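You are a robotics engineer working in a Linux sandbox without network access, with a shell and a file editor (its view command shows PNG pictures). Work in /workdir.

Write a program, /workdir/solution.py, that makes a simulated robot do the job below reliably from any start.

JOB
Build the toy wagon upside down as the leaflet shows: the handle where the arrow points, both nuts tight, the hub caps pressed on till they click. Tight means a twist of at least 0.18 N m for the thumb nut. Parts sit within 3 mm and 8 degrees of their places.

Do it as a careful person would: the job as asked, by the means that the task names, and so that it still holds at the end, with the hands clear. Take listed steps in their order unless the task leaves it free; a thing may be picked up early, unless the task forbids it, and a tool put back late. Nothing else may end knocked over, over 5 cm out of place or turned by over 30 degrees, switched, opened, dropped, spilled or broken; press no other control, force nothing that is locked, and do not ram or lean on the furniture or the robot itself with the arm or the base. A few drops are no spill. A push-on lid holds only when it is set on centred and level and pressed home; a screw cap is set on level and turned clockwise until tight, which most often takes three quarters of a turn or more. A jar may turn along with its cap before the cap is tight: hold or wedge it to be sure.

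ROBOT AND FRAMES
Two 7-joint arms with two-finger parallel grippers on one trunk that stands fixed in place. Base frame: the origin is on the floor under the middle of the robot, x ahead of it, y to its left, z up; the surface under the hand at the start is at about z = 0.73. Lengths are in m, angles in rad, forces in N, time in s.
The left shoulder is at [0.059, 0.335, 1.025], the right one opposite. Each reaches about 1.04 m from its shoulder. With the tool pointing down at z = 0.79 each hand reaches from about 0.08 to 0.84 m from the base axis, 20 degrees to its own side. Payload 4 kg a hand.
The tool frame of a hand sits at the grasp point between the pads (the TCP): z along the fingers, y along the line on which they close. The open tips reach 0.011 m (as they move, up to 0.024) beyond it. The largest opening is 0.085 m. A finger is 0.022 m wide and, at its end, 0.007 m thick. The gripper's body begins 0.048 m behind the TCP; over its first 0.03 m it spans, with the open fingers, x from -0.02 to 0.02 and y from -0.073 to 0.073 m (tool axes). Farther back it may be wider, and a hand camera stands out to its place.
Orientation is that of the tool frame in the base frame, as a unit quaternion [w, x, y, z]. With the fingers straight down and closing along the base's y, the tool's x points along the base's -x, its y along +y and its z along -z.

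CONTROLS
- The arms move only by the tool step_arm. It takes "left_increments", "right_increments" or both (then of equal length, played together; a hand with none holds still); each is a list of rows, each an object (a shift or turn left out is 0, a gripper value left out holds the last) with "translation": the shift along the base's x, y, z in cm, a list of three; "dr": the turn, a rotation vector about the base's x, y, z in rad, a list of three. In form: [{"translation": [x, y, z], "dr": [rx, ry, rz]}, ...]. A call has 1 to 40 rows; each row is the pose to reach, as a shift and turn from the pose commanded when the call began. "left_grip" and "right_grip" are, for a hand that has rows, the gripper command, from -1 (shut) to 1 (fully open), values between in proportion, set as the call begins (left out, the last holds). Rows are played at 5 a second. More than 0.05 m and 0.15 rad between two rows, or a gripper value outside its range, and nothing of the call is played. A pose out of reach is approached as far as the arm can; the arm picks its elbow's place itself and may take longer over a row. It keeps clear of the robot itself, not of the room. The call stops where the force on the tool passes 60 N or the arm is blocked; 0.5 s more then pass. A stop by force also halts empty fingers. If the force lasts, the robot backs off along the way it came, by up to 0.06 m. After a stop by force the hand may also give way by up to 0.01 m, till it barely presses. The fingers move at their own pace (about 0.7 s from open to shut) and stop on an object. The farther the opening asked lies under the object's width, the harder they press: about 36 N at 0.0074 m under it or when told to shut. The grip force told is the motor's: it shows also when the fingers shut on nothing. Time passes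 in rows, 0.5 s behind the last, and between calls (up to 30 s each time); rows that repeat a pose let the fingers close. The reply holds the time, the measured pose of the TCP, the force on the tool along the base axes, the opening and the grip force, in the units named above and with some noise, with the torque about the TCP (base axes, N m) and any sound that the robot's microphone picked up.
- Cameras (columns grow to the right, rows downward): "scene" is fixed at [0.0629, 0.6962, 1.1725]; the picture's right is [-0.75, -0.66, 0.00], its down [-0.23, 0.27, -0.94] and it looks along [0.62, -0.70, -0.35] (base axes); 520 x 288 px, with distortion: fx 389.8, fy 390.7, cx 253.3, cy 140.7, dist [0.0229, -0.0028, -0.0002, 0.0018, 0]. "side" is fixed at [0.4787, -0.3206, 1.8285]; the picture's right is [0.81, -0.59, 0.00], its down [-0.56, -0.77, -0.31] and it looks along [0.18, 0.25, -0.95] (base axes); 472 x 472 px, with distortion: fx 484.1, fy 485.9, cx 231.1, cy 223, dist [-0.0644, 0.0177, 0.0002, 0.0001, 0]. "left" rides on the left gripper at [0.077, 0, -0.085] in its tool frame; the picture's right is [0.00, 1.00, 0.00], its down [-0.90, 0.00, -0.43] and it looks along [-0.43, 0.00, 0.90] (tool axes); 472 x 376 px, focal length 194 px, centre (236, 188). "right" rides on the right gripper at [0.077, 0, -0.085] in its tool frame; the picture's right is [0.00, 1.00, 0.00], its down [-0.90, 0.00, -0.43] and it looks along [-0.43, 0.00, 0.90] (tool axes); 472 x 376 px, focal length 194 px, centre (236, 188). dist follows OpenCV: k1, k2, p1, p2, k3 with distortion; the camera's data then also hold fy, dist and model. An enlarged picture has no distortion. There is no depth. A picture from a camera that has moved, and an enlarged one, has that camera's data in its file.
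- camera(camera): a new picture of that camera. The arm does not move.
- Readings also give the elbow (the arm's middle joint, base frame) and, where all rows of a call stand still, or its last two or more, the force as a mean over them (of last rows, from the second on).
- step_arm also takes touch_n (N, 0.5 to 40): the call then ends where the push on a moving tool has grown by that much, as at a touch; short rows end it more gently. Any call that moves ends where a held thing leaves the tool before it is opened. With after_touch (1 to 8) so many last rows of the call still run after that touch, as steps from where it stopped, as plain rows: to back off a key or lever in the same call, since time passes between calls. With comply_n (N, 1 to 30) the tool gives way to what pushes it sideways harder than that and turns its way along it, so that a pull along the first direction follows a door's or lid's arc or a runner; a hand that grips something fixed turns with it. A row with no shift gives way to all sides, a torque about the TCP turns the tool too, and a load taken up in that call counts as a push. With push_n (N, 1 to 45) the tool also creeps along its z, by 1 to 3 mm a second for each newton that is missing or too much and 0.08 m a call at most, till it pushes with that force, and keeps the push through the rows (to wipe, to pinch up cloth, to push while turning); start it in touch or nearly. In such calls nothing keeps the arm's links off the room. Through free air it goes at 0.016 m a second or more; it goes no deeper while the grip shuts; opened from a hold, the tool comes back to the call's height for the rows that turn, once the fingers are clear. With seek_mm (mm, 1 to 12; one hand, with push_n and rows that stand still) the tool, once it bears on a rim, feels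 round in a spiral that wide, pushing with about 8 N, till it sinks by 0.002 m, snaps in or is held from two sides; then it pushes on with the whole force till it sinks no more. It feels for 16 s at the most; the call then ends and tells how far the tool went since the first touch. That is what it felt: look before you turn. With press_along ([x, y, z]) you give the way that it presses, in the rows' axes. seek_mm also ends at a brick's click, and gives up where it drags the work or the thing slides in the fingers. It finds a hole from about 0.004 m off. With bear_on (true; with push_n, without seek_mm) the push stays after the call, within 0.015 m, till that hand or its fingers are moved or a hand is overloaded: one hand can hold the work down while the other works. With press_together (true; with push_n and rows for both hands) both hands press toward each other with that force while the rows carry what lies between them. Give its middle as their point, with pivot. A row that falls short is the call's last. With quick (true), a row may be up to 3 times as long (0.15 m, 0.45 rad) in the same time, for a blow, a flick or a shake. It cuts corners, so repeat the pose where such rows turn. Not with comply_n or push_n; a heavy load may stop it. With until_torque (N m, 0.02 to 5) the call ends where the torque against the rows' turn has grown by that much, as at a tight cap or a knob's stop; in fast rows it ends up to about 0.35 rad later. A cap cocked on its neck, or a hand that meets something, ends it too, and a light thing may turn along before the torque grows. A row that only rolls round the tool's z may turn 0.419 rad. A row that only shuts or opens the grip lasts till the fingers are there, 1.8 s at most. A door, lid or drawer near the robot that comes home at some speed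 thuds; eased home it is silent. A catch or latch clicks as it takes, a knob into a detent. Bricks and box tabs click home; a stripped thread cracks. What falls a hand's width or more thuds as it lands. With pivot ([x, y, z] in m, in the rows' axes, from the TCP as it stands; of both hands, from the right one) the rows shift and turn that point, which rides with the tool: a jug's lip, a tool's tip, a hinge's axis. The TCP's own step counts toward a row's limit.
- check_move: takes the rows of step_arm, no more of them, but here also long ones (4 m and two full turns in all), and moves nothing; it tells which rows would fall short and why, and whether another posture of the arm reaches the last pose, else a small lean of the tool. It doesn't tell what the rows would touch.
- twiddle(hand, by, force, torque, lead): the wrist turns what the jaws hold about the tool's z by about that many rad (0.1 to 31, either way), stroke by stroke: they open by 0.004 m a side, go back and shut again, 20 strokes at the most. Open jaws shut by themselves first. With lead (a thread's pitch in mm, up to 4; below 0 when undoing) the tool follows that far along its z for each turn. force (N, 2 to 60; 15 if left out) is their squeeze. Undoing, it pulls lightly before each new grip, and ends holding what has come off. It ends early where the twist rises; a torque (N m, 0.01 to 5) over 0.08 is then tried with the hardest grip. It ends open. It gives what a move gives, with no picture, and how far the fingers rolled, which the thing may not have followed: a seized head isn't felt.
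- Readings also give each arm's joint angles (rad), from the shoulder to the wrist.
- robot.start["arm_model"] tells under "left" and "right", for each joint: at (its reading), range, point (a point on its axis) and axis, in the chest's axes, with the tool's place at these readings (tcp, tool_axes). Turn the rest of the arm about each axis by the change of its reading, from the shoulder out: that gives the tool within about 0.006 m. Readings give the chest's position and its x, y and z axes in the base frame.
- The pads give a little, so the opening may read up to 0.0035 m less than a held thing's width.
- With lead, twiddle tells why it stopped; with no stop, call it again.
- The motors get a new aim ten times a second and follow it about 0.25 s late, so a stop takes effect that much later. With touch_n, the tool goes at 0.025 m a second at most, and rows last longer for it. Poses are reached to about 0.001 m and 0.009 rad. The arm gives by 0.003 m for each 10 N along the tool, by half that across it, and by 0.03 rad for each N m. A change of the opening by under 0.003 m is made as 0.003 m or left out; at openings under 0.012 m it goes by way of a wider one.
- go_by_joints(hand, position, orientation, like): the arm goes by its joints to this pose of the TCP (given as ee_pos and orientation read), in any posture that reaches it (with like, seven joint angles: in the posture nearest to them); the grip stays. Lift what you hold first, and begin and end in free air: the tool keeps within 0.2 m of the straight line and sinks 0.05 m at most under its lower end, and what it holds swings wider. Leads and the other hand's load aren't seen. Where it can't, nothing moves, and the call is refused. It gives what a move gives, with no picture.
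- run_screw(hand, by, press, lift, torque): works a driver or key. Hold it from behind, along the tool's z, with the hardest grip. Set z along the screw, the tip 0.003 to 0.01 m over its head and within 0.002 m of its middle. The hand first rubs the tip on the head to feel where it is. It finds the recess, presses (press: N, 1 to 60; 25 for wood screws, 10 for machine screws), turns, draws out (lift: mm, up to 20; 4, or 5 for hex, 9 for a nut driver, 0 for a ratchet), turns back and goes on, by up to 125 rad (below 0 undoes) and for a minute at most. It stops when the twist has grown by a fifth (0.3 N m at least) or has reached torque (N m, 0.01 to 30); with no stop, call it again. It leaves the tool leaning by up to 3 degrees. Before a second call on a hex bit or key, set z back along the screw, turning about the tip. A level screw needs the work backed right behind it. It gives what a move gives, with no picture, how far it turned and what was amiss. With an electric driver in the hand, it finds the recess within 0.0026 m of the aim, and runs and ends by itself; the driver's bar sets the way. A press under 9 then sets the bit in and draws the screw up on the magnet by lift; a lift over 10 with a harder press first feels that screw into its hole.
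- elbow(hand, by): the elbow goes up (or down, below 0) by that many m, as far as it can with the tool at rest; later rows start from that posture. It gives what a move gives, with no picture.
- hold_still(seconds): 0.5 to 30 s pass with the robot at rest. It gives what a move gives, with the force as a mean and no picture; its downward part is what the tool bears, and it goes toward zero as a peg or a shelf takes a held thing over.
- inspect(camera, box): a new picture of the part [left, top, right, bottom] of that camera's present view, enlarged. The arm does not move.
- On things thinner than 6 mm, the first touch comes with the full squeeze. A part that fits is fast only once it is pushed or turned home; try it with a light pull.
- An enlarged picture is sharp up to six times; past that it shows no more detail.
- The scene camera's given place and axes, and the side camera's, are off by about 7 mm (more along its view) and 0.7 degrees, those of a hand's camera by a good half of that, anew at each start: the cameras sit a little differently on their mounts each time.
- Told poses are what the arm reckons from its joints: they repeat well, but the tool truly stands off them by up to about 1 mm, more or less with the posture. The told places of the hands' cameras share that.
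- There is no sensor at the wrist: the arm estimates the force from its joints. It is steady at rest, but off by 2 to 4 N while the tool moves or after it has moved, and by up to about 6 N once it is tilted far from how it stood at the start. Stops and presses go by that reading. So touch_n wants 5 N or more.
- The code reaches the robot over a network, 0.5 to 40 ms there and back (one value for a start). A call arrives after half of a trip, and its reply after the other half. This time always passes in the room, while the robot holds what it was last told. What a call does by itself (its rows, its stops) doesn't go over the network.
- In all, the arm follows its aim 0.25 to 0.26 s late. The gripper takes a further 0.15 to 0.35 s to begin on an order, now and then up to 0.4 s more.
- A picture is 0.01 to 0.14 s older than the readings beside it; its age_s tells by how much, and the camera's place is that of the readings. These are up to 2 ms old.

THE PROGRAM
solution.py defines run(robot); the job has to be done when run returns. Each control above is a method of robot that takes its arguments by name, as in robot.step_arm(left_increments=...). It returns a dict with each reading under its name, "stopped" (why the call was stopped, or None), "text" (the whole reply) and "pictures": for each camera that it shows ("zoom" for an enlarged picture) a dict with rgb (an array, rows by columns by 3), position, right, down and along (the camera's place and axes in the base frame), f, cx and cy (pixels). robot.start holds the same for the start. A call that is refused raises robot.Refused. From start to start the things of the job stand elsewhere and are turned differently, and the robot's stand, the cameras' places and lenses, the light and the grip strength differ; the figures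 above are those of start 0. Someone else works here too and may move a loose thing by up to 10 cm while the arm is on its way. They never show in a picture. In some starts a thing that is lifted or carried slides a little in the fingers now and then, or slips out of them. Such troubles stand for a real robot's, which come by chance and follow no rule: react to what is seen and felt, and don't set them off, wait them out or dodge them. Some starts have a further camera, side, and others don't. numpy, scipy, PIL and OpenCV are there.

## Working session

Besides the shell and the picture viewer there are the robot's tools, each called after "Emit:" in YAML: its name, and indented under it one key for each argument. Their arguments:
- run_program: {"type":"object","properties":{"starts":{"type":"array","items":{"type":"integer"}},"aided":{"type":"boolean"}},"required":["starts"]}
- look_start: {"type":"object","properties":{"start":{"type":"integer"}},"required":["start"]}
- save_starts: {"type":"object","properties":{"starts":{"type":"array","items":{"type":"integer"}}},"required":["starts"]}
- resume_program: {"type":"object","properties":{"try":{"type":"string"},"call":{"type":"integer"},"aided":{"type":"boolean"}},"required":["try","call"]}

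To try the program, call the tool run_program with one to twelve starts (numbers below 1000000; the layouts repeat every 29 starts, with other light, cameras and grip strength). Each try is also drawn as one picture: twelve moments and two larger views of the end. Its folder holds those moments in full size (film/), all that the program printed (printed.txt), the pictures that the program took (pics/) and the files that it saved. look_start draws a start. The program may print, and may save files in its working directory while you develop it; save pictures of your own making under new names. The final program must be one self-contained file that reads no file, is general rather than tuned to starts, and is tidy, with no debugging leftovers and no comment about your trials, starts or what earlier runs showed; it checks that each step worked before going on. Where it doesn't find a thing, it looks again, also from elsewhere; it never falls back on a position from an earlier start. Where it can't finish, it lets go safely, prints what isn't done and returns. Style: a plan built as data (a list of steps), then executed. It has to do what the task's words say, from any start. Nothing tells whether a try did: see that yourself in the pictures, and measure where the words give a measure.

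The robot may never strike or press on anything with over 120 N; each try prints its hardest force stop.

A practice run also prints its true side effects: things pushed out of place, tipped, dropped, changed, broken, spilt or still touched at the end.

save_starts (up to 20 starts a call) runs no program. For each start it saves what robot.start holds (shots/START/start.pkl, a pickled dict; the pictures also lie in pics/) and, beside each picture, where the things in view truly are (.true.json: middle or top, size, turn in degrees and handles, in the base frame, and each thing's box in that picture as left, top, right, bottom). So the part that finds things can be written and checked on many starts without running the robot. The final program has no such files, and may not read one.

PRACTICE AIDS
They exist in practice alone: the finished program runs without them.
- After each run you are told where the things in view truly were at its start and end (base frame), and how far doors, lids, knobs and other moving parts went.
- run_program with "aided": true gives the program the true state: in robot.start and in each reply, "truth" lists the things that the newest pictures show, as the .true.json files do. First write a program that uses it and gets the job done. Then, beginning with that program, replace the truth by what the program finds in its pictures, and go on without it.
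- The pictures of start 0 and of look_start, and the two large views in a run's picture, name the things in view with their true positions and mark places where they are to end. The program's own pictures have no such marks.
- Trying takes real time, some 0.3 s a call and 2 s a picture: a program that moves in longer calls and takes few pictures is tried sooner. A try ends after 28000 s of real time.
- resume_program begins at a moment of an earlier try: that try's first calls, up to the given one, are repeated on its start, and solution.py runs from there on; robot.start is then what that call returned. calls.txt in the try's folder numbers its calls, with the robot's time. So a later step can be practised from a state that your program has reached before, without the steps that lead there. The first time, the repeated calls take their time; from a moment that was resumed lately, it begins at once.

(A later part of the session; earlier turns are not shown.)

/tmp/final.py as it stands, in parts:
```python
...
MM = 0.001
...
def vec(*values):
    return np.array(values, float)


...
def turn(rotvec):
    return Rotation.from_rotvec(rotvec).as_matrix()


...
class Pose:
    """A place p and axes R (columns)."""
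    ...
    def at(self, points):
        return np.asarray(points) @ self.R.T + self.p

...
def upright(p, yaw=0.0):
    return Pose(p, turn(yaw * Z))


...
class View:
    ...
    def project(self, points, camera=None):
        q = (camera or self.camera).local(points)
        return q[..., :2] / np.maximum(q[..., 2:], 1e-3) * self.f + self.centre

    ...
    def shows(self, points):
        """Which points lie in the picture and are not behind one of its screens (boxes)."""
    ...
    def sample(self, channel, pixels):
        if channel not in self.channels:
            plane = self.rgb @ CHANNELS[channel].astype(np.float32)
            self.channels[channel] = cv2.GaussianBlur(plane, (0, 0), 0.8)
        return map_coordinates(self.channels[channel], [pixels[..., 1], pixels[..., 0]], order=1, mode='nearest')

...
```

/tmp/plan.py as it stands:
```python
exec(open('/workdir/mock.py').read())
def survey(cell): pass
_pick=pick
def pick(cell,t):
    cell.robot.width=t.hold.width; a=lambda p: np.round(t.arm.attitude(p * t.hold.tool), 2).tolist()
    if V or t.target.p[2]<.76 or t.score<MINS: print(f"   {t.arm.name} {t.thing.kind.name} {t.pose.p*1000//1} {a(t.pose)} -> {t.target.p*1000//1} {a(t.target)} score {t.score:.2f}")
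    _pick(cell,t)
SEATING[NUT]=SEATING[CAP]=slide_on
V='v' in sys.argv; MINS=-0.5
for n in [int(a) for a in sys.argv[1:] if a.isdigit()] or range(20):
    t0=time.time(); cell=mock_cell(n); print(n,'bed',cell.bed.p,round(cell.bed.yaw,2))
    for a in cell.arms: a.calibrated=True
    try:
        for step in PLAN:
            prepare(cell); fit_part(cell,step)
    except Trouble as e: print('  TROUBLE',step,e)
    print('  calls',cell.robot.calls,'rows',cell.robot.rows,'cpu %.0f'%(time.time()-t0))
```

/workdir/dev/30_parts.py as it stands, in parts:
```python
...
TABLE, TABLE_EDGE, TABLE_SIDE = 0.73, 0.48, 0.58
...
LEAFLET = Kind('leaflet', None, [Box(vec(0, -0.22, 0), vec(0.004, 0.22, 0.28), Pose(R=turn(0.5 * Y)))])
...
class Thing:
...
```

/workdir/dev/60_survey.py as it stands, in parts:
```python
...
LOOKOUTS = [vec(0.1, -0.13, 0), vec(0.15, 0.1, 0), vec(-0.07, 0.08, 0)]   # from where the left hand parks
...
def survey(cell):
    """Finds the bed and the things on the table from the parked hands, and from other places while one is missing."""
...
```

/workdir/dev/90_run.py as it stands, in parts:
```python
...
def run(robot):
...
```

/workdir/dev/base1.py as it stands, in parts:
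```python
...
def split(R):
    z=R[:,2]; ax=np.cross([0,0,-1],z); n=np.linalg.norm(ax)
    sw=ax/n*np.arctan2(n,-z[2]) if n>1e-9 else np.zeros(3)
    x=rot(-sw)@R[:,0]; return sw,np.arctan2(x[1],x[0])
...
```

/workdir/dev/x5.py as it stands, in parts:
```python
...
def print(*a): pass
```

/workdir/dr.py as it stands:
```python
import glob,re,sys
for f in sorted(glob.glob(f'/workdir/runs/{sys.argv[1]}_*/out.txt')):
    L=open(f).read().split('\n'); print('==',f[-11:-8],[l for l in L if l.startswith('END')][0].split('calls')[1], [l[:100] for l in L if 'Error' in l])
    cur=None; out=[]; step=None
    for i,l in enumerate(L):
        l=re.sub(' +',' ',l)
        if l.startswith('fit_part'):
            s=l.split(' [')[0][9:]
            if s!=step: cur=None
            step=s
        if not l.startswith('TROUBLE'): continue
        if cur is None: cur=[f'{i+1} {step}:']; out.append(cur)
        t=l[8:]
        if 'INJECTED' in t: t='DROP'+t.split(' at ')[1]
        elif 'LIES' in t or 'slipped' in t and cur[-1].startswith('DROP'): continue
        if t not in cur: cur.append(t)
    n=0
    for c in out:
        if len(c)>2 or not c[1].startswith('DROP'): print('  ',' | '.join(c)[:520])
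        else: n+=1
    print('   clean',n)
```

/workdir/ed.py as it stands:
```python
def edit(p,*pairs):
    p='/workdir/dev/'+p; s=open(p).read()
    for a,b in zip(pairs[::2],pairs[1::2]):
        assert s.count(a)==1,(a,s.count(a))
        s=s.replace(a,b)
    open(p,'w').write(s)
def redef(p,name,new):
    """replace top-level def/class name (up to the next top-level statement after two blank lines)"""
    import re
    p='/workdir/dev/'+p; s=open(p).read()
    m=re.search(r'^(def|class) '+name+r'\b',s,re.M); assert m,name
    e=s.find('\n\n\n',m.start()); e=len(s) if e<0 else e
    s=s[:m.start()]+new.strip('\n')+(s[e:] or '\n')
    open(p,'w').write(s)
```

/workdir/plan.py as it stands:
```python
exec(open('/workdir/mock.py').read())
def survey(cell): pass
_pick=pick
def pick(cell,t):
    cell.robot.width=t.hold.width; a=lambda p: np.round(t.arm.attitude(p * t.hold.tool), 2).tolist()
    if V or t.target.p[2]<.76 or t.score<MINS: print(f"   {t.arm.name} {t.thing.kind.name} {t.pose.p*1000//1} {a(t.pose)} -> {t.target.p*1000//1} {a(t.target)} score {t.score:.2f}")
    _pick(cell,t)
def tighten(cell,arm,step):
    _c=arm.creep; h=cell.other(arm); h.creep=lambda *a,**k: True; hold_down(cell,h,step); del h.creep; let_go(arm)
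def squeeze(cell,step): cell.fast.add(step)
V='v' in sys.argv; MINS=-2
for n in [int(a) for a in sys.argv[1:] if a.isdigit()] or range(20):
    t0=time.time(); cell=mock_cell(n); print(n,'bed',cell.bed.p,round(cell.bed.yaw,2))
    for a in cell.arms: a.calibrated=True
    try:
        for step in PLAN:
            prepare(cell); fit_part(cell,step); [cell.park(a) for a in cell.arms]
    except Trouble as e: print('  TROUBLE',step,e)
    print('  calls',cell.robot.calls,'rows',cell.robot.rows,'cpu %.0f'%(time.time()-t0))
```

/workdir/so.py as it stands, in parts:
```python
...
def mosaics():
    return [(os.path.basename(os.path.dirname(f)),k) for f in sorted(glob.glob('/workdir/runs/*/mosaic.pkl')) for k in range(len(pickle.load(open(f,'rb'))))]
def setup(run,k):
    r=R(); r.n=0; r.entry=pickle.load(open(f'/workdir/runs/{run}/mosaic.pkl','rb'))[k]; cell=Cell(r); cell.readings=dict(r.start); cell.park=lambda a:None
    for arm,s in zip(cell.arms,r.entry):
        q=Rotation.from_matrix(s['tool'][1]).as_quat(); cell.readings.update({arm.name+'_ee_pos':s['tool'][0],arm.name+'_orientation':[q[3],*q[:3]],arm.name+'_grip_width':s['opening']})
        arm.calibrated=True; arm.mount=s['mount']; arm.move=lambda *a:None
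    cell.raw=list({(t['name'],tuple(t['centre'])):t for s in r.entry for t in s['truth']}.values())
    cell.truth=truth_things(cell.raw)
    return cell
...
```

Emit:
run_program:
  starts: [160,161,162,163,164,165,166,167,168,169,170,171]
  aided: true

```text
start 160: the program ran to its end; ended at 1572 s after 984 calls; force stops 0; side effects: none; picture: runs/034_start160/film.png
truly, at the start (base frame, m): wagon bed middle [0.714, -0.02, 0.778], turned -91.0 degrees; axle beam middle [0.558, 0.258, 0.747], turned -123.0 degrees; wagon wheel middle [0.733, 0.281, 0.764], turned 173.0 degrees; wagon wheel middle [0.725, 0.215, 0.764], turned 173.0 degrees; thick washer middle [0.832, -0.152, 0.74], turned -86.0 degrees; axle beam middle [0.575, -0.291, 0.747], turned -85.0 degrees; wagon wheel middle [0.739, -0.153, 0.764], turned -18.0 degrees; wagon wheel middle [0.719, -0.216, 0.764], turned -18.0 degrees; thick washer middle [0.835, -0.202, 0.74], turned -86.0 degrees; wagon handle middle [0.823, 0.215, 0.736], turned 0.0 degrees; hub cap middle [0.603, 0.147, 0.739], turned -52.0 degrees; hub cap middle [0.654, 0.292, 0.739], turned -101.0 degrees; thumb nut middle [0.737, -0.28, 0.737], turned -92.0 degrees; hub cap middle [0.559, -0.073, 0.739], turned -63.0 degrees; hub cap middle [0.631, -0.176, 0.739], turned -65.0 degrees; thumb nut middle [0.711, -0.358, 0.737], turned -85.0 degrees
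truly, at the end (base frame, m): wagon bed middle [0.6, -0.018, 0.778], turned -91.0 degrees; axle beam middle [0.669, -0.019, 0.787], turned -91.0 degrees; wagon wheel middle [0.671, 0.054, 0.787], turned -2.0 degrees; wagon wheel middle [0.532, 0.056, 0.787], turned 179.0 degrees; thick washer middle [0.53, -0.017, 0.802], turned -53.0 degrees; axle beam middle [0.53, -0.017, 0.787], turned -92.0 degrees; wagon wheel middle [0.528, -0.09, 0.787], turned 179.0 degrees; wagon wheel middle [0.567, -0.106, 0.739], turned -21.0 degrees; thick washer middle [0.67, -0.019, 0.816], turned -68.0 degrees; wagon handle middle [0.74, -0.023, 0.798], turned -93.0 degrees; hub cap middle [0.532, 0.076, 0.788], turned 178.0 degrees; hub cap middle [0.605, 0.283, 0.741], turned -121.0 degrees; thumb nut middle [0.67, -0.019, 0.829], turned 117.0 degrees; hub cap middle [0.671, 0.074, 0.788], turned 179.0 degrees; hub cap middle [0.527, -0.11, 0.788], turned 179.0 degrees; thumb nut middle [0.53, -0.016, 0.817], turned -6.0 degrees

start 161: the program ran to its end; ended at 1281 s after 779 calls; force stops 0; side effects: none; picture: runs/034_start161/film.png
truly, at the start (base frame, m): wagon bed middle [0.648, -0.036, 0.778], turned -57.0 degrees; axle beam middle [0.541, 0.284, 0.747], turned -98.0 degrees; wagon wheel middle [0.741, 0.229, 0.764], turned 177.0 degrees; wagon wheel middle [0.738, 0.163, 0.764], turned 177.0 degrees; thick washer middle [0.837, -0.123, 0.74], turned -84.0 degrees; axle beam middle [0.531, -0.233, 0.747], turned -76.0 degrees; wagon wheel middle [0.735, -0.223, 0.764], turned -23.0 degrees; wagon wheel middle [0.709, -0.283, 0.764], turned -23.0 degrees; thick washer middle [0.842, -0.173, 0.74], turned -84.0 degrees; wagon handle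 middle [0.828, 0.209, 0.736], turned -3.0 degrees; hub cap middle [0.601, 0.138, 0.739], turned -57.0 degrees; hub cap middle [0.665, 0.152, 0.739], turned -78.0 degrees; thumb nut middle [0.552, -0.373, 0.737], turned -65.0 degrees; hub cap middle [0.613, -0.226, 0.739], turned -99.0 degrees; hub cap middle [0.622, -0.305, 0.739], turned -96.0 degrees; thumb nut middle [0.711, -0.366, 0.737], turned -107.0 degrees
truly, at the end (base frame, m): wagon bed middle [0.603, -0.021, 0.778], turned -85.0 degrees; axle beam middle [0.672, -0.016, 0.787], turned -85.0 degrees; wagon wheel middle [0.667, 0.056, 0.787], turned -175.0 degrees; wagon wheel middle [0.527, 0.046, 0.787], turned -175.0 degrees; thick washer middle [0.533, -0.028, 0.802], turned -40.0 degrees; axle beam middle [0.533, -0.028, 0.787], turned -85.0 degrees; wagon wheel middle [0.539, -0.1, 0.787], turned 5.0 degrees; wagon wheel middle [0.678, -0.089, 0.787], turned 5.0 degrees; thick washer middle [0.673, -0.016, 0.816], turned -56.0 degrees; wagon handle middle [0.743, -0.009, 0.798], turned -85.0 degrees; hub cap middle [0.526, 0.065, 0.788], turned -175.0 degrees; hub cap middle [0.665, 0.076, 0.788], turned -175.0 degrees; thumb nut middle [0.533, -0.027, 0.817], turned 49.0 degrees; hub cap middle [0.68, -0.109, 0.788], turned 5.0 degrees; hub cap middle [0.54, -0.12, 0.788], turned 4.0 degrees; thumb nut middle [0.673, -0.016, 0.829], turned -74.0 degrees

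start 162: the program ran to its end; ended at 1472 s after 908 calls; force stops 0; side effects: none; picture: runs/034_start162/film.png
truly, at the start (base frame, m): wagon bed middle [0.654, 0.01, 0.778], turned -69.0 degrees; axle beam middle [0.604, 0.203, 0.747], turned -91.0 degrees; wagon wheel middle [0.736, 0.229, 0.764], turned 175.0 degrees; wagon wheel middle [0.73, 0.164, 0.764], turned 175.0 degrees; thick washer middle [0.823, -0.119, 0.74], turned -79.0 degrees; axle beam middle [0.557, -0.24, 0.747], turned -68.0 degrees; wagon wheel middle [0.724, -0.176, 0.764], turned 15.0 degrees; wagon wheel middle [0.741, -0.24, 0.764], turned 15.0 degrees; thick washer middle [0.833, -0.168, 0.74], turned -79.0 degrees; wagon handle middle [0.839, 0.265, 0.736], turned 12.0 degrees; hub cap middle [0.564, 0.166, 0.739], turned -92.0 degrees; hub cap middle [0.551, 0.218, 0.739], turned -66.0 degrees; thumb nut middle [0.596, -0.361, 0.737], turned -63.0 degrees; hub cap middle [0.66, -0.19, 0.739], turned -70.0 degrees; hub cap middle [0.649, -0.287, 0.739], turned -94.0 degrees; thumb nut middle [0.673, -0.35, 0.737], turned -61.0 degrees
truly, at the end (base frame, m): wagon bed middle [0.601, -0.019, 0.778], turned -91.0 degrees; axle beam middle [0.531, -0.017, 0.787], turned -90.0 degrees; wagon wheel middle [0.671, 0.053, 0.787], turned -1.0 degrees; wagon wheel middle [0.531, 0.056, 0.787], turned 0.0 degrees; thick washer middle [0.671, -0.02, 0.816], turned -65.0 degrees; axle beam middle [0.67, -0.021, 0.787], turned -91.0 degrees; wagon wheel middle [0.53, -0.09, 0.787], turned 0.0 degrees; wagon wheel middle [0.669, -0.094, 0.787], turned -1.0 degrees; thick washer middle [0.531, -0.017, 0.802], turned -45.0 degrees; wagon handle middle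 [0.742, -0.02, 0.798], turned -90.0 degrees; hub cap middle [0.672, 0.072, 0.788], turned 179.0 degrees; hub cap middle [0.531, 0.076, 0.788], turned 0.0 degrees; thumb nut middle [0.531, -0.017, 0.817], turned 18.0 degrees; hub cap middle [0.53, -0.11, 0.788], turned 180.0 degrees; hub cap middle [0.669, -0.113, 0.788], turned -1.0 degrees; thumb nut middle [0.671, -0.02, 0.829], turned -7.0 degrees

start 163: the program ran to its end; ended at 1476 s after 833 calls; force stops 0; side effects: none; picture: runs/034_start163/film.png
truly, at the start (base frame, m): wagon bed middle [0.713, 0.02, 0.778], turned -80.0 degrees; axle beam middle [0.534, 0.211, 0.747], turned -94.0 degrees; wagon wheel middle [0.738, 0.323, 0.764], turned 177.0 degrees; wagon wheel middle [0.735, 0.257, 0.764], turned 177.0 degrees; thick washer middle [0.821, -0.192, 0.74], turned -83.0 degrees; axle beam middle [0.575, -0.213, 0.747], turned -83.0 degrees; wagon wheel middle [0.713, -0.2, 0.764], turned 13.0 degrees; wagon wheel middle [0.728, -0.265, 0.764], turned 13.0 degrees; thick washer middle [0.827, -0.242, 0.74], turned -83.0 degrees; wagon handle middle [0.83, 0.276, 0.736], turned -4.0 degrees; hub cap middle [0.648, 0.138, 0.739], turned -101.0 degrees; hub cap middle [0.653, 0.229, 0.739], turned -87.0 degrees; thumb nut middle [0.583, -0.36, 0.737], turned -122.0 degrees; hub cap middle [0.632, -0.128, 0.739], turned -68.0 degrees; hub cap middle [0.653, -0.295, 0.739], turned -126.0 degrees; thumb nut middle [0.772, -0.353, 0.737], turned -88.0 degrees
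truly, at the end (base frame, m): wagon bed middle [0.601, -0.012, 0.778], turned -87.0 degrees; axle beam middle [0.67, -0.008, 0.787], turned -87.0 degrees; wagon wheel middle [0.675, -0.081, 0.787], turned 4.0 degrees; wagon wheel middle [0.526, 0.057, 0.787], turned 3.0 degrees; thick washer middle [0.53, -0.016, 0.802], turned 59.0 degrees; axle beam middle [0.53, -0.016, 0.787], turned -87.0 degrees; wagon wheel middle [0.534, -0.089, 0.787], turned 3.0 degrees; wagon wheel middle [0.666, 0.065, 0.787], turned 3.0 degrees; thick washer middle [0.671, -0.008, 0.816], turned -55.0 degrees; wagon handle middle [0.741, -0.005, 0.798], turned -88.0 degrees; hub cap middle [0.525, 0.077, 0.788], turned -176.0 degrees; hub cap middle [0.676, -0.101, 0.788], turned -177.0 degrees; thumb nut middle [0.531, -0.016, 0.817], turned -48.0 degrees; hub cap middle [0.665, 0.084, 0.788], turned -177.0 degrees; hub cap middle [0.535, -0.109, 0.788], turned 3.0 degrees; thumb nut middle [0.67, -0.008, 0.829], turned -53.0 degrees

start 164: the program did not end by itself; ended at 17 s after 4 calls; force stops 0; side effects: none; picture: runs/034_start164/film.png
truly, at the start (base frame, m): wagon bed middle [0.669, -0.047, 0.778], turned -65.0 degrees; axle beam middle [0.595, 0.304, 0.747], turned -82.0 degrees; wagon wheel middle [0.737, 0.184, 0.764], turned 158.0 degrees; wagon wheel middle [0.713, 0.123, 0.764], turned 158.0 degrees; thick washer middle [0.828, -0.211, 0.74], turned -93.0 degrees; axle beam middle [0.526, -0.283, 0.747], turned -103.0 degrees; wagon wheel middle [0.755, -0.192, 0.764], turned 0.0 degrees; wagon wheel middle [0.755, -0.258, 0.764], turned 0.0 degrees; thick washer middle [0.825, -0.261, 0.74], turned -93.0 degrees; wagon handle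 middle [0.821, 0.227, 0.736], turned 1.0 degrees; hub cap middle [0.526, 0.123, 0.739], turned -71.0 degrees; hub cap middle [0.689, 0.276, 0.739], turned -74.0 degrees; thumb nut middle [0.671, -0.379, 0.737], turned -81.0 degrees; hub cap middle [0.696, -0.229, 0.739], turned -71.0 degrees; hub cap middle [0.655, -0.278, 0.739], turned -76.0 degrees; thumb nut middle [0.78, -0.377, 0.737], turned -87.0 degrees
truly, at the end (base frame, m): wagon bed middle [0.669, -0.047, 0.778], turned -65.0 degrees; axle beam middle [0.595, 0.304, 0.747], turned -82.0 degrees; wagon wheel middle [0.737, 0.184, 0.764], turned 158.0 degrees; wagon wheel middle [0.713, 0.123, 0.764], turned 158.0 degrees; thick washer middle [0.828, -0.211, 0.74], turned -93.0 degrees; axle beam middle [0.526, -0.283, 0.747], turned -103.0 degrees; wagon wheel middle [0.755, -0.192, 0.764], turned 0.0 degrees; wagon wheel middle [0.755, -0.258, 0.764], turned 0.0 degrees; thick washer middle [0.825, -0.261, 0.74], turned -93.0 degrees; wagon handle middle [0.821, 0.227, 0.736], turned 1.0 degrees; hub cap middle [0.526, 0.123, 0.739], turned -71.0 degrees; hub cap middle [0.689, 0.276, 0.739], turned -74.0 degrees; thumb nut middle [0.671, -0.379, 0.737], turned -81.0 degrees; hub cap middle [0.696, -0.229, 0.739], turned -71.0 degrees; hub cap middle [0.655, -0.278, 0.739], turned -76.0 degrees; thumb nut middle [0.78, -0.377, 0.737], turned -87.0 degrees

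start 165: the program ran to its end; ended at 1229 s after 825 calls; force stops 0; side effects: tw axle1 on the floor; picture: runs/034_start165/film.png
truly, at the start (base frame, m): wagon bed middle [0.688, -0.03, 0.778], turned -114.0 degrees; axle beam middle [0.564, 0.253, 0.747], turned -109.0 degrees; wagon wheel middle [0.74, 0.239, 0.764], turned 163.0 degrees; wagon wheel middle [0.721, 0.176, 0.764], turned 163.0 degrees; thick washer middle [0.816, -0.205, 0.74], turned -81.0 degrees; axle beam middle [0.543, -0.227, 0.747], turned -104.0 degrees; wagon wheel middle [0.704, -0.199, 0.764], turned 14.0 degrees; wagon wheel middle [0.719, -0.263, 0.764], turned 14.0 degrees; thick washer middle [0.824, -0.254, 0.74], turned -81.0 degrees; wagon handle middle [0.826, 0.228, 0.736], turned -4.0 degrees; hub cap middle [0.692, 0.105, 0.739], turned -82.0 degrees; hub cap middle [0.651, 0.204, 0.739], turned -96.0 degrees; thumb nut middle [0.781, -0.397, 0.737], turned -90.0 degrees; hub cap middle [0.617, -0.169, 0.739], turned -95.0 degrees; hub cap middle [0.609, -0.301, 0.739], turned -84.0 degrees; thumb nut middle [0.805, -0.333, 0.737], turned -123.0 degrees
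truly, at the end (base frame, m): wagon bed middle [0.602, -0.018, 0.778], turned -95.0 degrees; axle beam middle [0.532, -0.013, 0.787], turned -95.0 degrees; wagon wheel middle [0.74, 0.239, 0.764], turned 163.0 degrees; wagon wheel middle [0.538, 0.06, 0.787], turned 175.0 degrees; thick washer middle [0.532, -0.013, 0.802], turned -86.0 degrees; axle beam middle [0.371, 0.509, 0.012], turned 47.0 degrees; wagon wheel middle [0.526, -0.086, 0.787], turned -5.0 degrees; wagon wheel middle [0.719, -0.263, 0.764], turned 14.0 degrees; thick washer middle [0.824, -0.254, 0.74], turned -81.0 degrees; wagon handle middle [0.826, 0.228, 0.736], turned -4.0 degrees; hub cap middle [0.546, 0.192, 0.741], turned 38.0 degrees; hub cap middle [0.54, 0.08, 0.788], turned -5.0 degrees; thumb nut middle [0.532, -0.012, 0.817], turned 37.0 degrees; hub cap middle [0.524, -0.106, 0.788], turned -5.0 degrees; hub cap middle [0.609, -0.301, 0.739], turned -84.0 degrees; thumb nut middle [0.805, -0.333, 0.737], turned -123.0 degrees

start 166: the program ran to its end; ended at 2134 s after 1399 calls; force stops 0; side effects: tw hub3 on the floor; picture: runs/034_start166/film.png
truly, at the start (base frame, m): wagon bed middle [0.712, -0.025, 0.778], turned -111.0 degrees; axle beam middle [0.566, 0.256, 0.747], turned -93.0 degrees; wagon wheel middle [0.732, 0.291, 0.764], turned 160.0 degrees; wagon wheel middle [0.71, 0.229, 0.764], turned 160.0 degrees; thick washer middle [0.851, -0.177, 0.74], turned -116.0 degrees; axle beam middle [0.581, -0.235, 0.747], turned -80.0 degrees; wagon wheel middle [0.72, -0.194, 0.764], turned 7.0 degrees; wagon wheel middle [0.728, -0.26, 0.764], turned 7.0 degrees; thick washer middle [0.829, -0.222, 0.74], turned -116.0 degrees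; wagon handle middle [0.915, 0.182, 0.736], turned -14.0 degrees; hub cap middle [0.689, 0.162, 0.739], turned -106.0 degrees; hub cap middle [0.57, 0.146, 0.739], turned -77.0 degrees; thumb nut middle [0.603, -0.347, 0.737], turned -103.0 degrees; hub cap middle [0.651, -0.204, 0.739], turned -76.0 degrees; hub cap middle [0.517, -0.164, 0.739], turned -73.0 degrees; thumb nut middle [0.742, -0.326, 0.737], turned -76.0 degrees
truly, at the end (base frame, m): wagon bed middle [0.597, -0.014, 0.778], turned -89.0 degrees; axle beam middle [0.667, -0.012, 0.787], turned -89.0 degrees; wagon wheel middle [0.666, 0.061, 0.787], turned 1.0 degrees; wagon wheel middle [0.527, 0.058, 0.787], turned -170.0 degrees; thick washer middle [0.527, -0.016, 0.802], turned -52.0 degrees; axle beam middle [0.527, -0.016, 0.787], turned -90.0 degrees; wagon wheel middle [0.668, -0.085, 0.787], turned -179.0 degrees; wagon wheel middle [0.527, -0.089, 0.787], turned 1.0 degrees; thick washer middle [0.667, -0.012, 0.816], turned -113.0 degrees; wagon handle middle [0.738, -0.012, 0.798], turned -89.0 degrees; hub cap middle [0.665, 0.081, 0.788], turned -179.0 degrees; hub cap middle [0.527, 0.077, 0.788], turned -180.0 degrees; thumb nut middle [0.667, -0.013, 0.829], turned 75.0 degrees; hub cap middle [0.528, -0.109, 0.788], turned -180.0 degrees; hub cap middle [-1.718, -1.117, 0.011], turned 31.0 degrees; thumb nut middle [0.527, -0.015, 0.817], turned 45.0 degrees

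start 167: the program ran to its end; ended at 1299 s after 792 calls; force stops 0; side effects: none; picture: runs/034_start167/film.png
truly, at the start (base frame, m): wagon bed middle [0.654, 0.013, 0.778], turned -120.0 degrees; axle beam middle [0.538, 0.202, 0.747], turned -100.0 degrees; wagon wheel middle [0.735, 0.315, 0.764], turned -179.0 degrees; wagon wheel middle [0.736, 0.249, 0.764], turned -179.0 degrees; thick washer middle [0.788, -0.141, 0.74], turned -65.0 degrees; axle beam middle [0.549, -0.208, 0.747], turned -88.0 degrees; wagon wheel middle [0.709, -0.21, 0.764], turned 3.0 degrees; wagon wheel middle [0.713, -0.276, 0.764], turned 3.0 degrees; thick washer middle [0.809, -0.186, 0.74], turned -65.0 degrees; wagon handle middle [0.819, 0.224, 0.736], turned -2.0 degrees; hub cap middle [0.744, 0.168, 0.739], turned -112.0 degrees; hub cap middle [0.632, 0.173, 0.739], turned -128.0 degrees; thumb nut middle [0.544, -0.327, 0.737], turned -73.0 degrees; hub cap middle [0.647, -0.151, 0.739], turned -78.0 degrees; hub cap middle [0.627, -0.206, 0.739], turned -115.0 degrees; thumb nut middle [0.811, -0.309, 0.737], turned -94.0 degrees
truly, at the end (base frame, m): wagon bed middle [0.603, -0.01, 0.778], turned -95.0 degrees; axle beam middle [0.533, -0.005, 0.787], turned -94.0 degrees; wagon wheel middle [0.678, 0.057, 0.787], turned 175.0 degrees; wagon wheel middle [0.538, 0.068, 0.787], turned 175.0 degrees; thick washer middle [0.673, -0.015, 0.816], turned -8.0 degrees; axle beam middle [0.672, -0.016, 0.787], turned -95.0 degrees; wagon wheel middle [0.527, -0.077, 0.787], turned -4.0 degrees; wagon wheel middle [0.666, -0.089, 0.787], turned -5.0 degrees; thick washer middle [0.533, -0.005, 0.802], turned 63.0 degrees; wagon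 handle middle [0.743, -0.023, 0.798], turned 84.0 degrees; hub cap middle [0.679, 0.077, 0.788], turned -5.0 degrees; hub cap middle [0.54, 0.088, 0.788], turned -4.0 degrees; thumb nut middle [0.672, -0.015, 0.829], turned 86.0 degrees; hub cap middle [0.664, -0.108, 0.788], turned 176.0 degrees; hub cap middle [0.525, -0.097, 0.788], turned -4.0 degrees; thumb nut middle [0.533, -0.004, 0.817], turned 7.0 degrees

start 168: the program ran to its end; ended at 1584 s after 967 calls; force stops 0; side effects: none; picture: runs/034_start168/film.png
truly, at the start (base frame, m): wagon bed middle [0.656, -0.023, 0.778], turned -73.0 degrees; axle beam middle [0.556, 0.245, 0.747], turned -97.0 degrees; wagon wheel middle [0.736, 0.251, 0.764], turned 174.0 degrees; wagon wheel middle [0.728, 0.185, 0.764], turned 174.0 degrees; thick washer middle [0.844, -0.091, 0.74], turned -82.0 degrees; axle beam middle [0.558, -0.217, 0.747], turned -104.0 degrees; wagon wheel middle [0.721, -0.23, 0.764], turned 5.0 degrees; wagon wheel middle [0.726, -0.296, 0.764], turned 5.0 degrees; thick washer middle [0.851, -0.141, 0.74], turned -82.0 degrees; wagon handle middle [0.855, 0.223, 0.736], turned -5.0 degrees; hub cap middle [0.643, 0.145, 0.739], turned -115.0 degrees; hub cap middle [0.636, 0.318, 0.739], turned -66.0 degrees; thumb nut middle [0.551, -0.362, 0.737], turned -76.0 degrees; hub cap middle [0.727, -0.151, 0.739], turned -52.0 degrees; hub cap middle [0.657, -0.261, 0.739], turned -109.0 degrees; thumb nut middle [0.709, -0.41, 0.737], turned -125.0 degrees
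truly, at the end (base frame, m): wagon bed middle [0.604, -0.022, 0.778], turned -85.0 degrees; axle beam middle [0.534, -0.028, 0.787], turned -85.0 degrees; wagon wheel middle [0.667, 0.056, 0.787], turned -175.0 degrees; wagon wheel middle [0.528, 0.044, 0.787], turned -175.0 degrees; thick washer middle [0.534, -0.028, 0.802], turned -13.0 degrees; axle beam middle [0.673, -0.017, 0.787], turned -85.0 degrees; wagon wheel middle [0.54, -0.101, 0.787], turned 5.0 degrees; wagon wheel middle [0.679, -0.089, 0.787], turned 5.0 degrees; thick washer middle [0.674, -0.017, 0.816], turned -57.0 degrees; wagon handle middle [0.744, -0.01, 0.798], turned -85.0 degrees; hub cap middle [0.68, -0.109, 0.788], turned -175.0 degrees; hub cap middle [0.527, 0.064, 0.788], turned -175.0 degrees; thumb nut middle [0.534, -0.028, 0.817], turned -4.0 degrees; hub cap middle [0.542, -0.121, 0.788], turned -175.0 degrees; hub cap middle [0.665, 0.076, 0.788], turned 5.0 degrees; thumb nut middle [0.673, -0.016, 0.829], turned -94.0 degrees

start 169: the program ran to its end; ended at 1234 s after 735 calls; force stops 0; side effects: none; picture: runs/034_start169/film.png
truly, at the start (base frame, m): wagon bed middle [0.699, -0.043, 0.778], turned -92.0 degrees; axle beam middle [0.54, 0.168, 0.747], turned -68.0 degrees; wagon wheel middle [0.726, 0.22, 0.764], turned -174.0 degrees; wagon wheel middle [0.732, 0.155, 0.764], turned -174.0 degrees; thick washer middle [0.82, -0.222, 0.74], turned -92.0 degrees; axle beam middle [0.572, -0.272, 0.747], turned -64.0 degrees; wagon wheel middle [0.71, -0.175, 0.764], turned -3.0 degrees; wagon wheel middle [0.707, -0.241, 0.764], turned -3.0 degrees; thick washer middle [0.819, -0.272, 0.74], turned -92.0 degrees; wagon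 handle middle [0.824, 0.179, 0.736], turned -5.0 degrees; hub cap middle [0.635, 0.162, 0.739], turned -51.0 degrees; hub cap middle [0.622, 0.292, 0.739], turned -127.0 degrees; thumb nut middle [0.658, -0.394, 0.737], turned -107.0 degrees; hub cap middle [0.652, -0.195, 0.739], turned -90.0 degrees; hub cap middle [0.643, -0.241, 0.739], turned -72.0 degrees; thumb nut middle [0.831, -0.337, 0.737], turned -96.0 degrees
truly, at the end (base frame, m):

start 170: the program ran to its end; ended at 2057 s after 1387 calls; force stops 0; side effects: tw hub2 on the floor; picture: runs/034_start170/film.png
truly, at the start (base frame, m): wagon bed middle [0.688, -0.036, 0.778], turned -79.0 degrees; axle beam middle [0.589, 0.25, 0.747], turned -85.0 degrees; wagon wheel middle [0.726, 0.297, 0.764], turned -176.0 degrees; wagon wheel middle [0.73, 0.231, 0.764], turned -176.0 degrees; thick washer middle [0.805, -0.251, 0.74], turned -82.0 degrees; axle beam middle [0.592, -0.23, 0.747], turned -82.0 degrees; wagon wheel middle [0.71, -0.216, 0.764], turned 13.0 degrees; wagon wheel middle [0.724, -0.28, 0.764], turned 13.0 degrees; thick washer middle [0.813, -0.3, 0.74], turned -82.0 degrees; wagon handle middle [0.833, 0.281, 0.736], turned 7.0 degrees; hub cap middle [0.781, 0.127, 0.739], turned -71.0 degrees; hub cap middle [0.637, 0.17, 0.739], turned -114.0 degrees; thumb nut middle [0.662, -0.401, 0.737], turned -100.0 degrees; hub cap middle [0.74, -0.146, 0.739], turned -84.0 degrees; hub cap middle [0.645, -0.252, 0.739], turned -85.0 degrees; thumb nut middle [0.712, -0.392, 0.737], turned -84.0 degrees
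truly, at the end (base frame, m): wagon bed middle [0.598, -0.012, 0.778], turned -89.0 degrees; axle beam middle [0.668, -0.011, 0.787], turned -89.0 degrees; wagon wheel middle [0.666, 0.062, 0.787], turned 1.0 degrees; wagon wheel middle [0.528, 0.059, 0.787], turned 180.0 degrees; thick washer middle [0.668, -0.012, 0.816], turned -86.0 degrees; axle beam middle [0.528, -0.014, 0.787], turned -90.0 degrees; wagon wheel middle [0.669, -0.084, 0.787], turned -179.0 degrees; wagon wheel middle [0.528, -0.087, 0.787], turned 0.0 degrees; thick washer middle [0.528, -0.014, 0.802], turned 55.0 degrees; wagon handle middle [0.739, -0.009, 0.798], turned -88.0 degrees; hub cap middle [0.528, 0.079, 0.788], turned -180.0 degrees; hub cap middle [0.666, 0.082, 0.788], turned 1.0 degrees; thumb nut middle [0.528, -0.013, 0.817], turned 1.0 degrees; hub cap middle [0.401, 0.274, 0.011], turned -103.0 degrees; hub cap middle [0.528, -0.107, 0.788], turned -180.0 degrees; thumb nut middle [0.668, -0.011, 0.829], turned -101.0 degrees

start 171: the program ran to its end; ended at 1412 s after 866 calls; force stops 0; side effects: none; picture: runs/034_start171/film.png
truly, at the start (base frame, m): wagon bed middle [0.715, -0.006, 0.778], turned -76.0 degrees; axle beam middle [0.569, 0.306, 0.747], turned -78.0 degrees; wagon wheel middle [0.735, 0.206, 0.764], turned -177.0 degrees; wagon wheel middle [0.738, 0.14, 0.764], turned -177.0 degrees; thick washer middle [0.894, -0.17, 0.74], turned -103.0 degrees; axle beam middle [0.544, -0.201, 0.747], turned -62.0 degrees; wagon wheel middle [0.725, -0.175, 0.764], turned -16.0 degrees; wagon wheel middle [0.707, -0.239, 0.764], turned -16.0 degrees; thick washer middle [0.882, -0.219, 0.74], turned -103.0 degrees;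 wagon handle middle [0.846, 0.231, 0.736], turned -1.0 degrees; hub cap middle [0.593, 0.17, 0.739], turned -67.0 degrees; hub cap middle [0.655, 0.237, 0.739], turned -83.0 degrees; thumb nut middle [0.7, -0.303, 0.737], turned -93.0 degrees; hub cap middle [0.617, -0.151, 0.739], turned -106.0 degrees; hub cap middle [0.631, -0.319, 0.739], turned -115.0 degrees; thumb nut middle [0.748, -0.338, 0.737], turned -100.0 degrees
truly, at the end (base frame, m): wagon bed middle [0.603, -0.016, 0.778], turned -89.0 degrees; axle beam middle [0.533, -0.018, 0.787], turned -89.0 degrees; wagon wheel middle [0.532, 0.055, 0.787], turned -179.0 degrees; wagon wheel middle [0.671, 0.057, 0.787], turned -179.0 degrees; thick washer middle [0.673, -0.016, 0.816], turned -60.0 degrees; axle beam middle [0.672, -0.016, 0.787], turned -89.0 degrees; wagon wheel middle [0.534, -0.091, 0.787], turned 1.0 degrees; wagon wheel middle [0.673, -0.089, 0.787], turned 1.0 degrees; thick washer middle [0.533, -0.018, 0.802], turned -49.0 degrees; wagon handle middle [0.744, -0.014, 0.798], turned -89.0 degrees; hub cap middle [0.532, 0.075, 0.788], turned -179.0 degrees; hub cap middle [0.671, 0.077, 0.788], turned -179.0 degrees; thumb nut middle [0.673, -0.016, 0.829], turned -162.0 degrees; hub cap middle [0.673, -0.109, 0.788], turned 1.0 degrees; hub cap middle [0.534, -0.111, 0.788], turned 1.0 degrees; thumb nut middle [0.533, -0.017, 0.817], turned -19.0 degrees
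```

```bash
cd /workdir; ls -la runs/034_start164 runs/034_start164/pics; cat runs/034_start164/printed.txt | tail -30; cat runs/034_start164/out.txt | cut -c1-200; cat runs/034_start164/calls.txt | cut -c1-200; df -h /workdir /tmp | cat; free -m
```

```text
runs/034_start164:
total 1356
drwxr-xr-x   4 agent agent    4096 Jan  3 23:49 .
drwxr-xr-x 152 agent agent    4096 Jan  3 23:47 ..
-rw-r--r--   1 agent agent      77 Jan  1  1970 calls.txt
drwxr-xr-x   2 agent agent    4096 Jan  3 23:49 film
-rw-r--r--   1 agent agent 1249464 Jan  1  1970 film.png
-rw-r--r--   1 agent agent     233 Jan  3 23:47 out.txt
drwxr-xr-x   2 agent agent    4096 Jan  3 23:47 pics
-rw-r--r--   1 agent agent       0 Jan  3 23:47 printed.txt
-rw-r--r--   1 agent agent  107202 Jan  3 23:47 solution.py

runs/034_start164/pics:
total 1680
drwxr-xr-x 2 agent agent   4096 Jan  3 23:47 .
drwxr-xr-x 4 agent agent   4096 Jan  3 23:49 ..
-rw-r--r-- 1 agent agent    193 Jan  1  1970 000_left.json
-rw-r--r-- 1 agent agent 310804 Jan  1  1970 000_left.png
-rw-r--r-- 1 agent agent    198 Jan  1  1970 000_right.json
-rw-r--r-- 1 agent agent 227215 Jan  1  1970 000_right.png
-rw-r--r-- 1 agent agent    277 Jan  1  1970 000_scene.json
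-rw-r--r-- 1 agent agent 240641 Jan  1  1970 000_scene.png
-rw-r--r-- 1 agent agent    276 Jan  1  1970 000_side.json
-rw-r--r-- 1 agent agent 348496 Jan  1  1970 000_side.png
-rw-r--r-- 1 agent agent    197 Jan  1  1970 005_zoom.json
-rw-r--r-- 1 agent agent 317559 Jan  1  1970 005_zoom.png
-rw-r--r-- 1 agent agent    199 Jan  1  1970 006_zoom.json
-rw-r--r-- 1 agent agent 232269 Jan  1  1970 006_zoom.png
survey  [#0 cpu 0 real 0]
  #1 8s g go_by_joints l [ 514.9  299.8 1040.3] F [-1.8 -1.4 -0.1]  sw 0.0 q 0.1 0.7 -0.1 w 85.1/0    
  #2 16s g go_by_joints r [ 515.2 -300.  1039.8] F [ 0.8 -2.1 -1.4]  sw 0.0 q 0.1 0.7 -0.1 w 85.1/0    
1 8.2 s go_by_joints
2 16.3 s go_by_joints
3 16.3 s inspect
4 16.6 s inspect
Filesystem      Size  Used Avail Use% Mounted on
/dev/vda        252G   16G   66G  19% /
/dev/vda        252G   16G   66G  19% /
               total        used        free      shared  buff/cache   available
Mem:            3984         363        3464          13         420        3621
Swap:              0           0           0
```

```bash
cd /workdir && sed -i "s/\[l for l in L if l.startswith('END')\]\[0\]/([l for l in L if l.startswith('END')]+['calls?'])[0]/" dr.py && python dr.py 034
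```

```text
== 160  984 cpu 370 real 2706 []
   389 front nut: | DROP[ 672.3 -127.1 853.4] | pick the nut lies otherwise than it seemed
   647 front right wheel: | fit_part no wheel is in sight | GAVE UP front right wheel
   clean 6
== 161  779 cpu 188 real 2334 []
   187 front handle: | set_down the handle slipped out of the fingers
   739 front right cap: | set_down the cap slipped out of the fingers | DROP[ 656.3 -253.6 785.4]
   clean 6
== 162  908 cpu 242 real 2508 []
   305 front washer: | line_up the washer slipped out of the fingers
   clean 7
== 163  833 cpu 512 real 2782 []
   clean 7
== 164 ? []
   clean 0
== 165  825 cpu 229 real 2001 []
   117 rear beam: | DROP[497.6 -14.2 859.8] | pick the beam is not where it was seen
   195 front beam: | fit_part no beam is in sight | GAVE UP front beam
   662 rear right cap: | line_up the cap slipped out of the fingers
   clean 4
== 166  1399 cpu 607 real 3728 []
   139 front beam: | pick the beam is not where it was seen
   1094 front right cap: | fit_part no cap is in sight | fit_part no hand can take the cap | pick the cap is not where it was seen | GAVE UP front right cap
   clean 7
== 167  792 cpu 197 real 2245 []
   clean 7
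== 168  967 cpu 263 real 2684 []
   222 front handle: | pick the handle is not where it was seen | DROP[754. 132.5 843.2]
   902 front right cap: | DROP[ 775. -320.9 780.3] | pick the cap lies otherwise than it seemed
   clean 5
== 169  735 cpu 246 real 2223 []
   172 front handle: | DROP[713.5 154.4 842.9] | fit_part no hand can take the handle | GAVE UP front handle
   clean 5
== 170  1387 cpu 552 real 3675 []
   949 front right cap: | fit_part no cap is in sight | pick the cap is not where it was seen | pick the fingers did not close on the cap | GAVE UP front right cap
   clean 7
== 171  866 cpu 229 real 2624 []
   239 rear washer: | DROP[532. -24.3 850.4] | pick the fingers did not close on the washer
   clean 6
```

```bash
cd /workdir && python - <<'E'
from ed import *
redef('60_survey.py','find_leaflet','''
def find_leaflet(sights):
    """The leaflet stands behind the parts, its foot a long, straight, white edge; returns a list of it, or none."""
    spots = vec(*product(np.arange(0.8, 1.12, 0.004), np.arange(-0.24, 0.25, 0.02), [TABLE]))
    foot = np.stack([np.linspace(vec(side, -0.2, 0), vec(side, 0.2, 0), 30) for side in (5 * MM, -5 * MM)])
    best, found = 0.85, []
    for yaw in np.arange(-0.4, 0.41, 0.02):
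        points, steps = spots[:, None] + Pose(R=turn(yaw * Z)).at(foot)[:, None], []
        for view, _ in sights.values():
            paper, table = view.sample('light', view.project(points))
            steps.append(np.tanh((paper - table) / 30) * (paper > 160) * (table > 90) * view.shows(points[0]))
        scores = np.max(steps, axis=0).mean(axis=1)
        if scores.max() > best:
            best, found = scores.max(), [Thing(LEAFLET, upright(spots[scores.argmax()], yaw))]
    return found
''')
E
python /tmp/mem.py; cat > /tmp/mem2.py <<'E'
exec(open('/workdir/so.py').read().split("LOG=[]")[0])
import tracemalloc
M=mosaics(); cell=setup(*M[0]); LOOKOUTS=[]
def peak(name):
    f=globals()[name]
    def g(*a):
        b=tracemalloc.get_traced_memory()[0]; tracemalloc.reset_peak(); r=f(*a); P[name]=max(P.get(name,0),tracemalloc.get_traced_memory()[1]-b>>20); return r
    globals()[name]=g
P={}
for n in ('overview','seeds','identify','find_leaflet'): peak(n)
tracemalloc.start(); survey(cell); print(P)
E
python /tmp/mem2.py; /usr/bin/env python - <<'E'
import subprocess,resource
subprocess.run(['python','/workdir/plan.py','5'],stdout=subprocess.DEVNULL); print('planner RSS MB',resource.getrusage(resource.RUSAGE_CHILDREN).ru_maxrss>>10)
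E
```

```text
[(array([0.99, 0.04, 0.73]), 0.12)] 1.1s peak MB 11
[(array([ 0.97, -0.1 ,  0.73]), 0.04)] 1.1s peak MB 11
[(array([0.96, 0.1 , 0.73]), 0.3)] 1.1s peak MB 11
[] 1.1s peak MB 11
[(array([0.95, 0.1 , 0.73]), 0.1)] 1.2s peak MB 11
[] 1.1s peak MB 11
{'overview': 97, 'find_leaflet': 11, 'seeds': 49, 'identify': 34}
planner RSS MB 107
```

```bash
cd /workdir && f(){ echo == $1; grep -n -E "TROUBLE|^pick|^haul|ov[0-9]| id[0-9]+ $4" runs/034_start$1/out.txt | awk -F: "\$1>=$2 && \$1<=$3" | sed 's/  */ /g' | cut -c1-230; }; f 160 440 500 wheel; grep -n "LIES" runs/034_start160/out.txt | cut -c1-250; f 169 160 215 handle; f 165 105 150 beam
```

```text
== 160
452: ov44 x1 ids 3 bed [598. -16.3] -1.3 bias [-0.4 -0.2 0. ] 
453:pick right nut [ 710.5 -348.7 730. ] [0.17, -0.0, 0.0] -> [667.9 -17.8 815. ] [0.5, -0.0, -0.0] score 0.06 [#447 cpu 170 real 1220]
476: ov46 x1 ids 2 bed [597.2 -15.9] -1.2 bias [-0.3 -0.1 0. ] 
480:pick left wheel [726.4 214.1 761.7] [-1.68, -0.0, -0.0] -> [528.7 58.8 788. ] [-1.59, 0.0, -0.0] score 1.25 [#472 cpu 174 real 1272]
167:TROUBLE LIES [((0.801, 0.129, 0.736), 0)]
236:TROUBLE LIES [((0.636, -0.07, 0.772), 180), ((0.835, -0.202, 0.74), 0)]
311:TROUBLE LIES [((0.711, -0.358, 0.737), 0), ((0.754, -0.317, 0.737), 180)]
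397:TROUBLE LIES [((0.528, -0.014, 0.817), 0), ((0.649, -0.262, 0.737), 180)]
552:TROUBLE LIES [((0.529, 0.058, 0.787), 90), ((0.567, -0.106, 0.739), 0), ((0.733, 0.281, 0.764), 90), ((0.739, -0.153, 0.764), 90)]
804:TROUBLE LIES [((0.544, 0.154, 0.739), 0), ((0.631, -0.176, 0.739), 0), ((0.651, -0.29, 0.739), 0), ((0.654, 0.292, 0.739), 0)]
934:TROUBLE LIES [((0.525, -0.11, 0.788), 90), ((0.53, 0.076, 0.788), 90), ((0.605, 0.283, 0.741), 88), ((0.651, -0.29, 0.739), 0)]
== 169
160:pick left handle [681.8 316.6 730. ] [0.52, 0.4, 0.0] -> [669.5 -24.7 800. ] [-0.08, 0.4, -0.0] score -0.32 [#176 cpu 61 real 510]
172:TROUBLE INJECTED drop of handle at [713.5 154.4 842.9]
174:TROUBLE line_up the handle slipped out of the fingers
179: ov18 x1 ids 3 bed [599.8 -19.3] -4.4 bias [ 0.1 0.8 -0. ] ODD handle [745.8 262.5 734.5] err 6 tilt 2/5
180:TROUBLE LIES [((0.74, 0.263, 0.743), 5)]
184:TROUBLE fit_part no hand can take the handle
187: ov20 x1 ids 2 bed [599.8 -19.2] -4.4 bias [ 0.1 0.8 -0. ] ODD handle [745.8 262.5 734.5] err 6 tilt 2/5
191:TROUBLE fit_part no hand can take the handle
194: ov22 x1 ids 2 bed [599.8 -19.3] -4.4 bias [ 0.1 0.8 -0. ] ODD handle [745.8 262.5 734.5] err 6 tilt 2/5
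198:TROUBLE fit_part no hand can take the handle
201: ov24 x1 ids 2 bed [599.8 -19.3] -4.4 bias [ 0.1 0.8 -0. ] ODD handle [745.8 262.5 734.5] err 6 tilt 2/5
205:TROUBLE fit_part no hand can take the handle
208: ov26 x1 ids 2 bed [599.8 -19.3] -4.4 bias [ 0.1 0.8 -0. ] ODD handle [745.8 262.5 734.5] err 6 tilt 2/5
211:TROUBLE GAVE UP front handle
213:pick right washer [ 822.1 -221.9 738. ] [1.05, 0.6, 0.0] -> [530. -13.9 800. ] [1.67, 0.6, -0.0] score -1.01 [#220 cpu 94 real 623]
== 165
105:pick right beam [ 541.4 -227.5 730. ] [1.33, 0.45, -0.0] -> [527.9 -13.6 770. ] [1.49, 0.45, -0.0] score 1.13 [#128 cpu 58 real 409]
117:TROUBLE INJECTED drop of beam at [497.6 -14.2 859.8]
119:TROUBLE line_up the beam slipped out of the fingers
132: ov14 x4 ids 2 bed [598.8 -18.9] -5.2 bias [ 0.6 1.5 -0. ] MISSING {'beam': 1}
133:TROUBLE LIES [((0.371, 0.509, 0.012), 90), ((0.564, 0.253, 0.747), 0)]
137:pick left beam [563.6 254.5 730. ] [-1.89, 0.45, -0.0] -> [529.1 -12.6 770. ] [-1.66, 0.45, -0.0] score 0.54 [#161 cpu 65 real 478]
141: id39 beam NO l s 1.00 sup 0.55/74 at [523.6 248.3 762.1] tilt 1.55
142:TROUBLE pick the beam is not where it was seen
```

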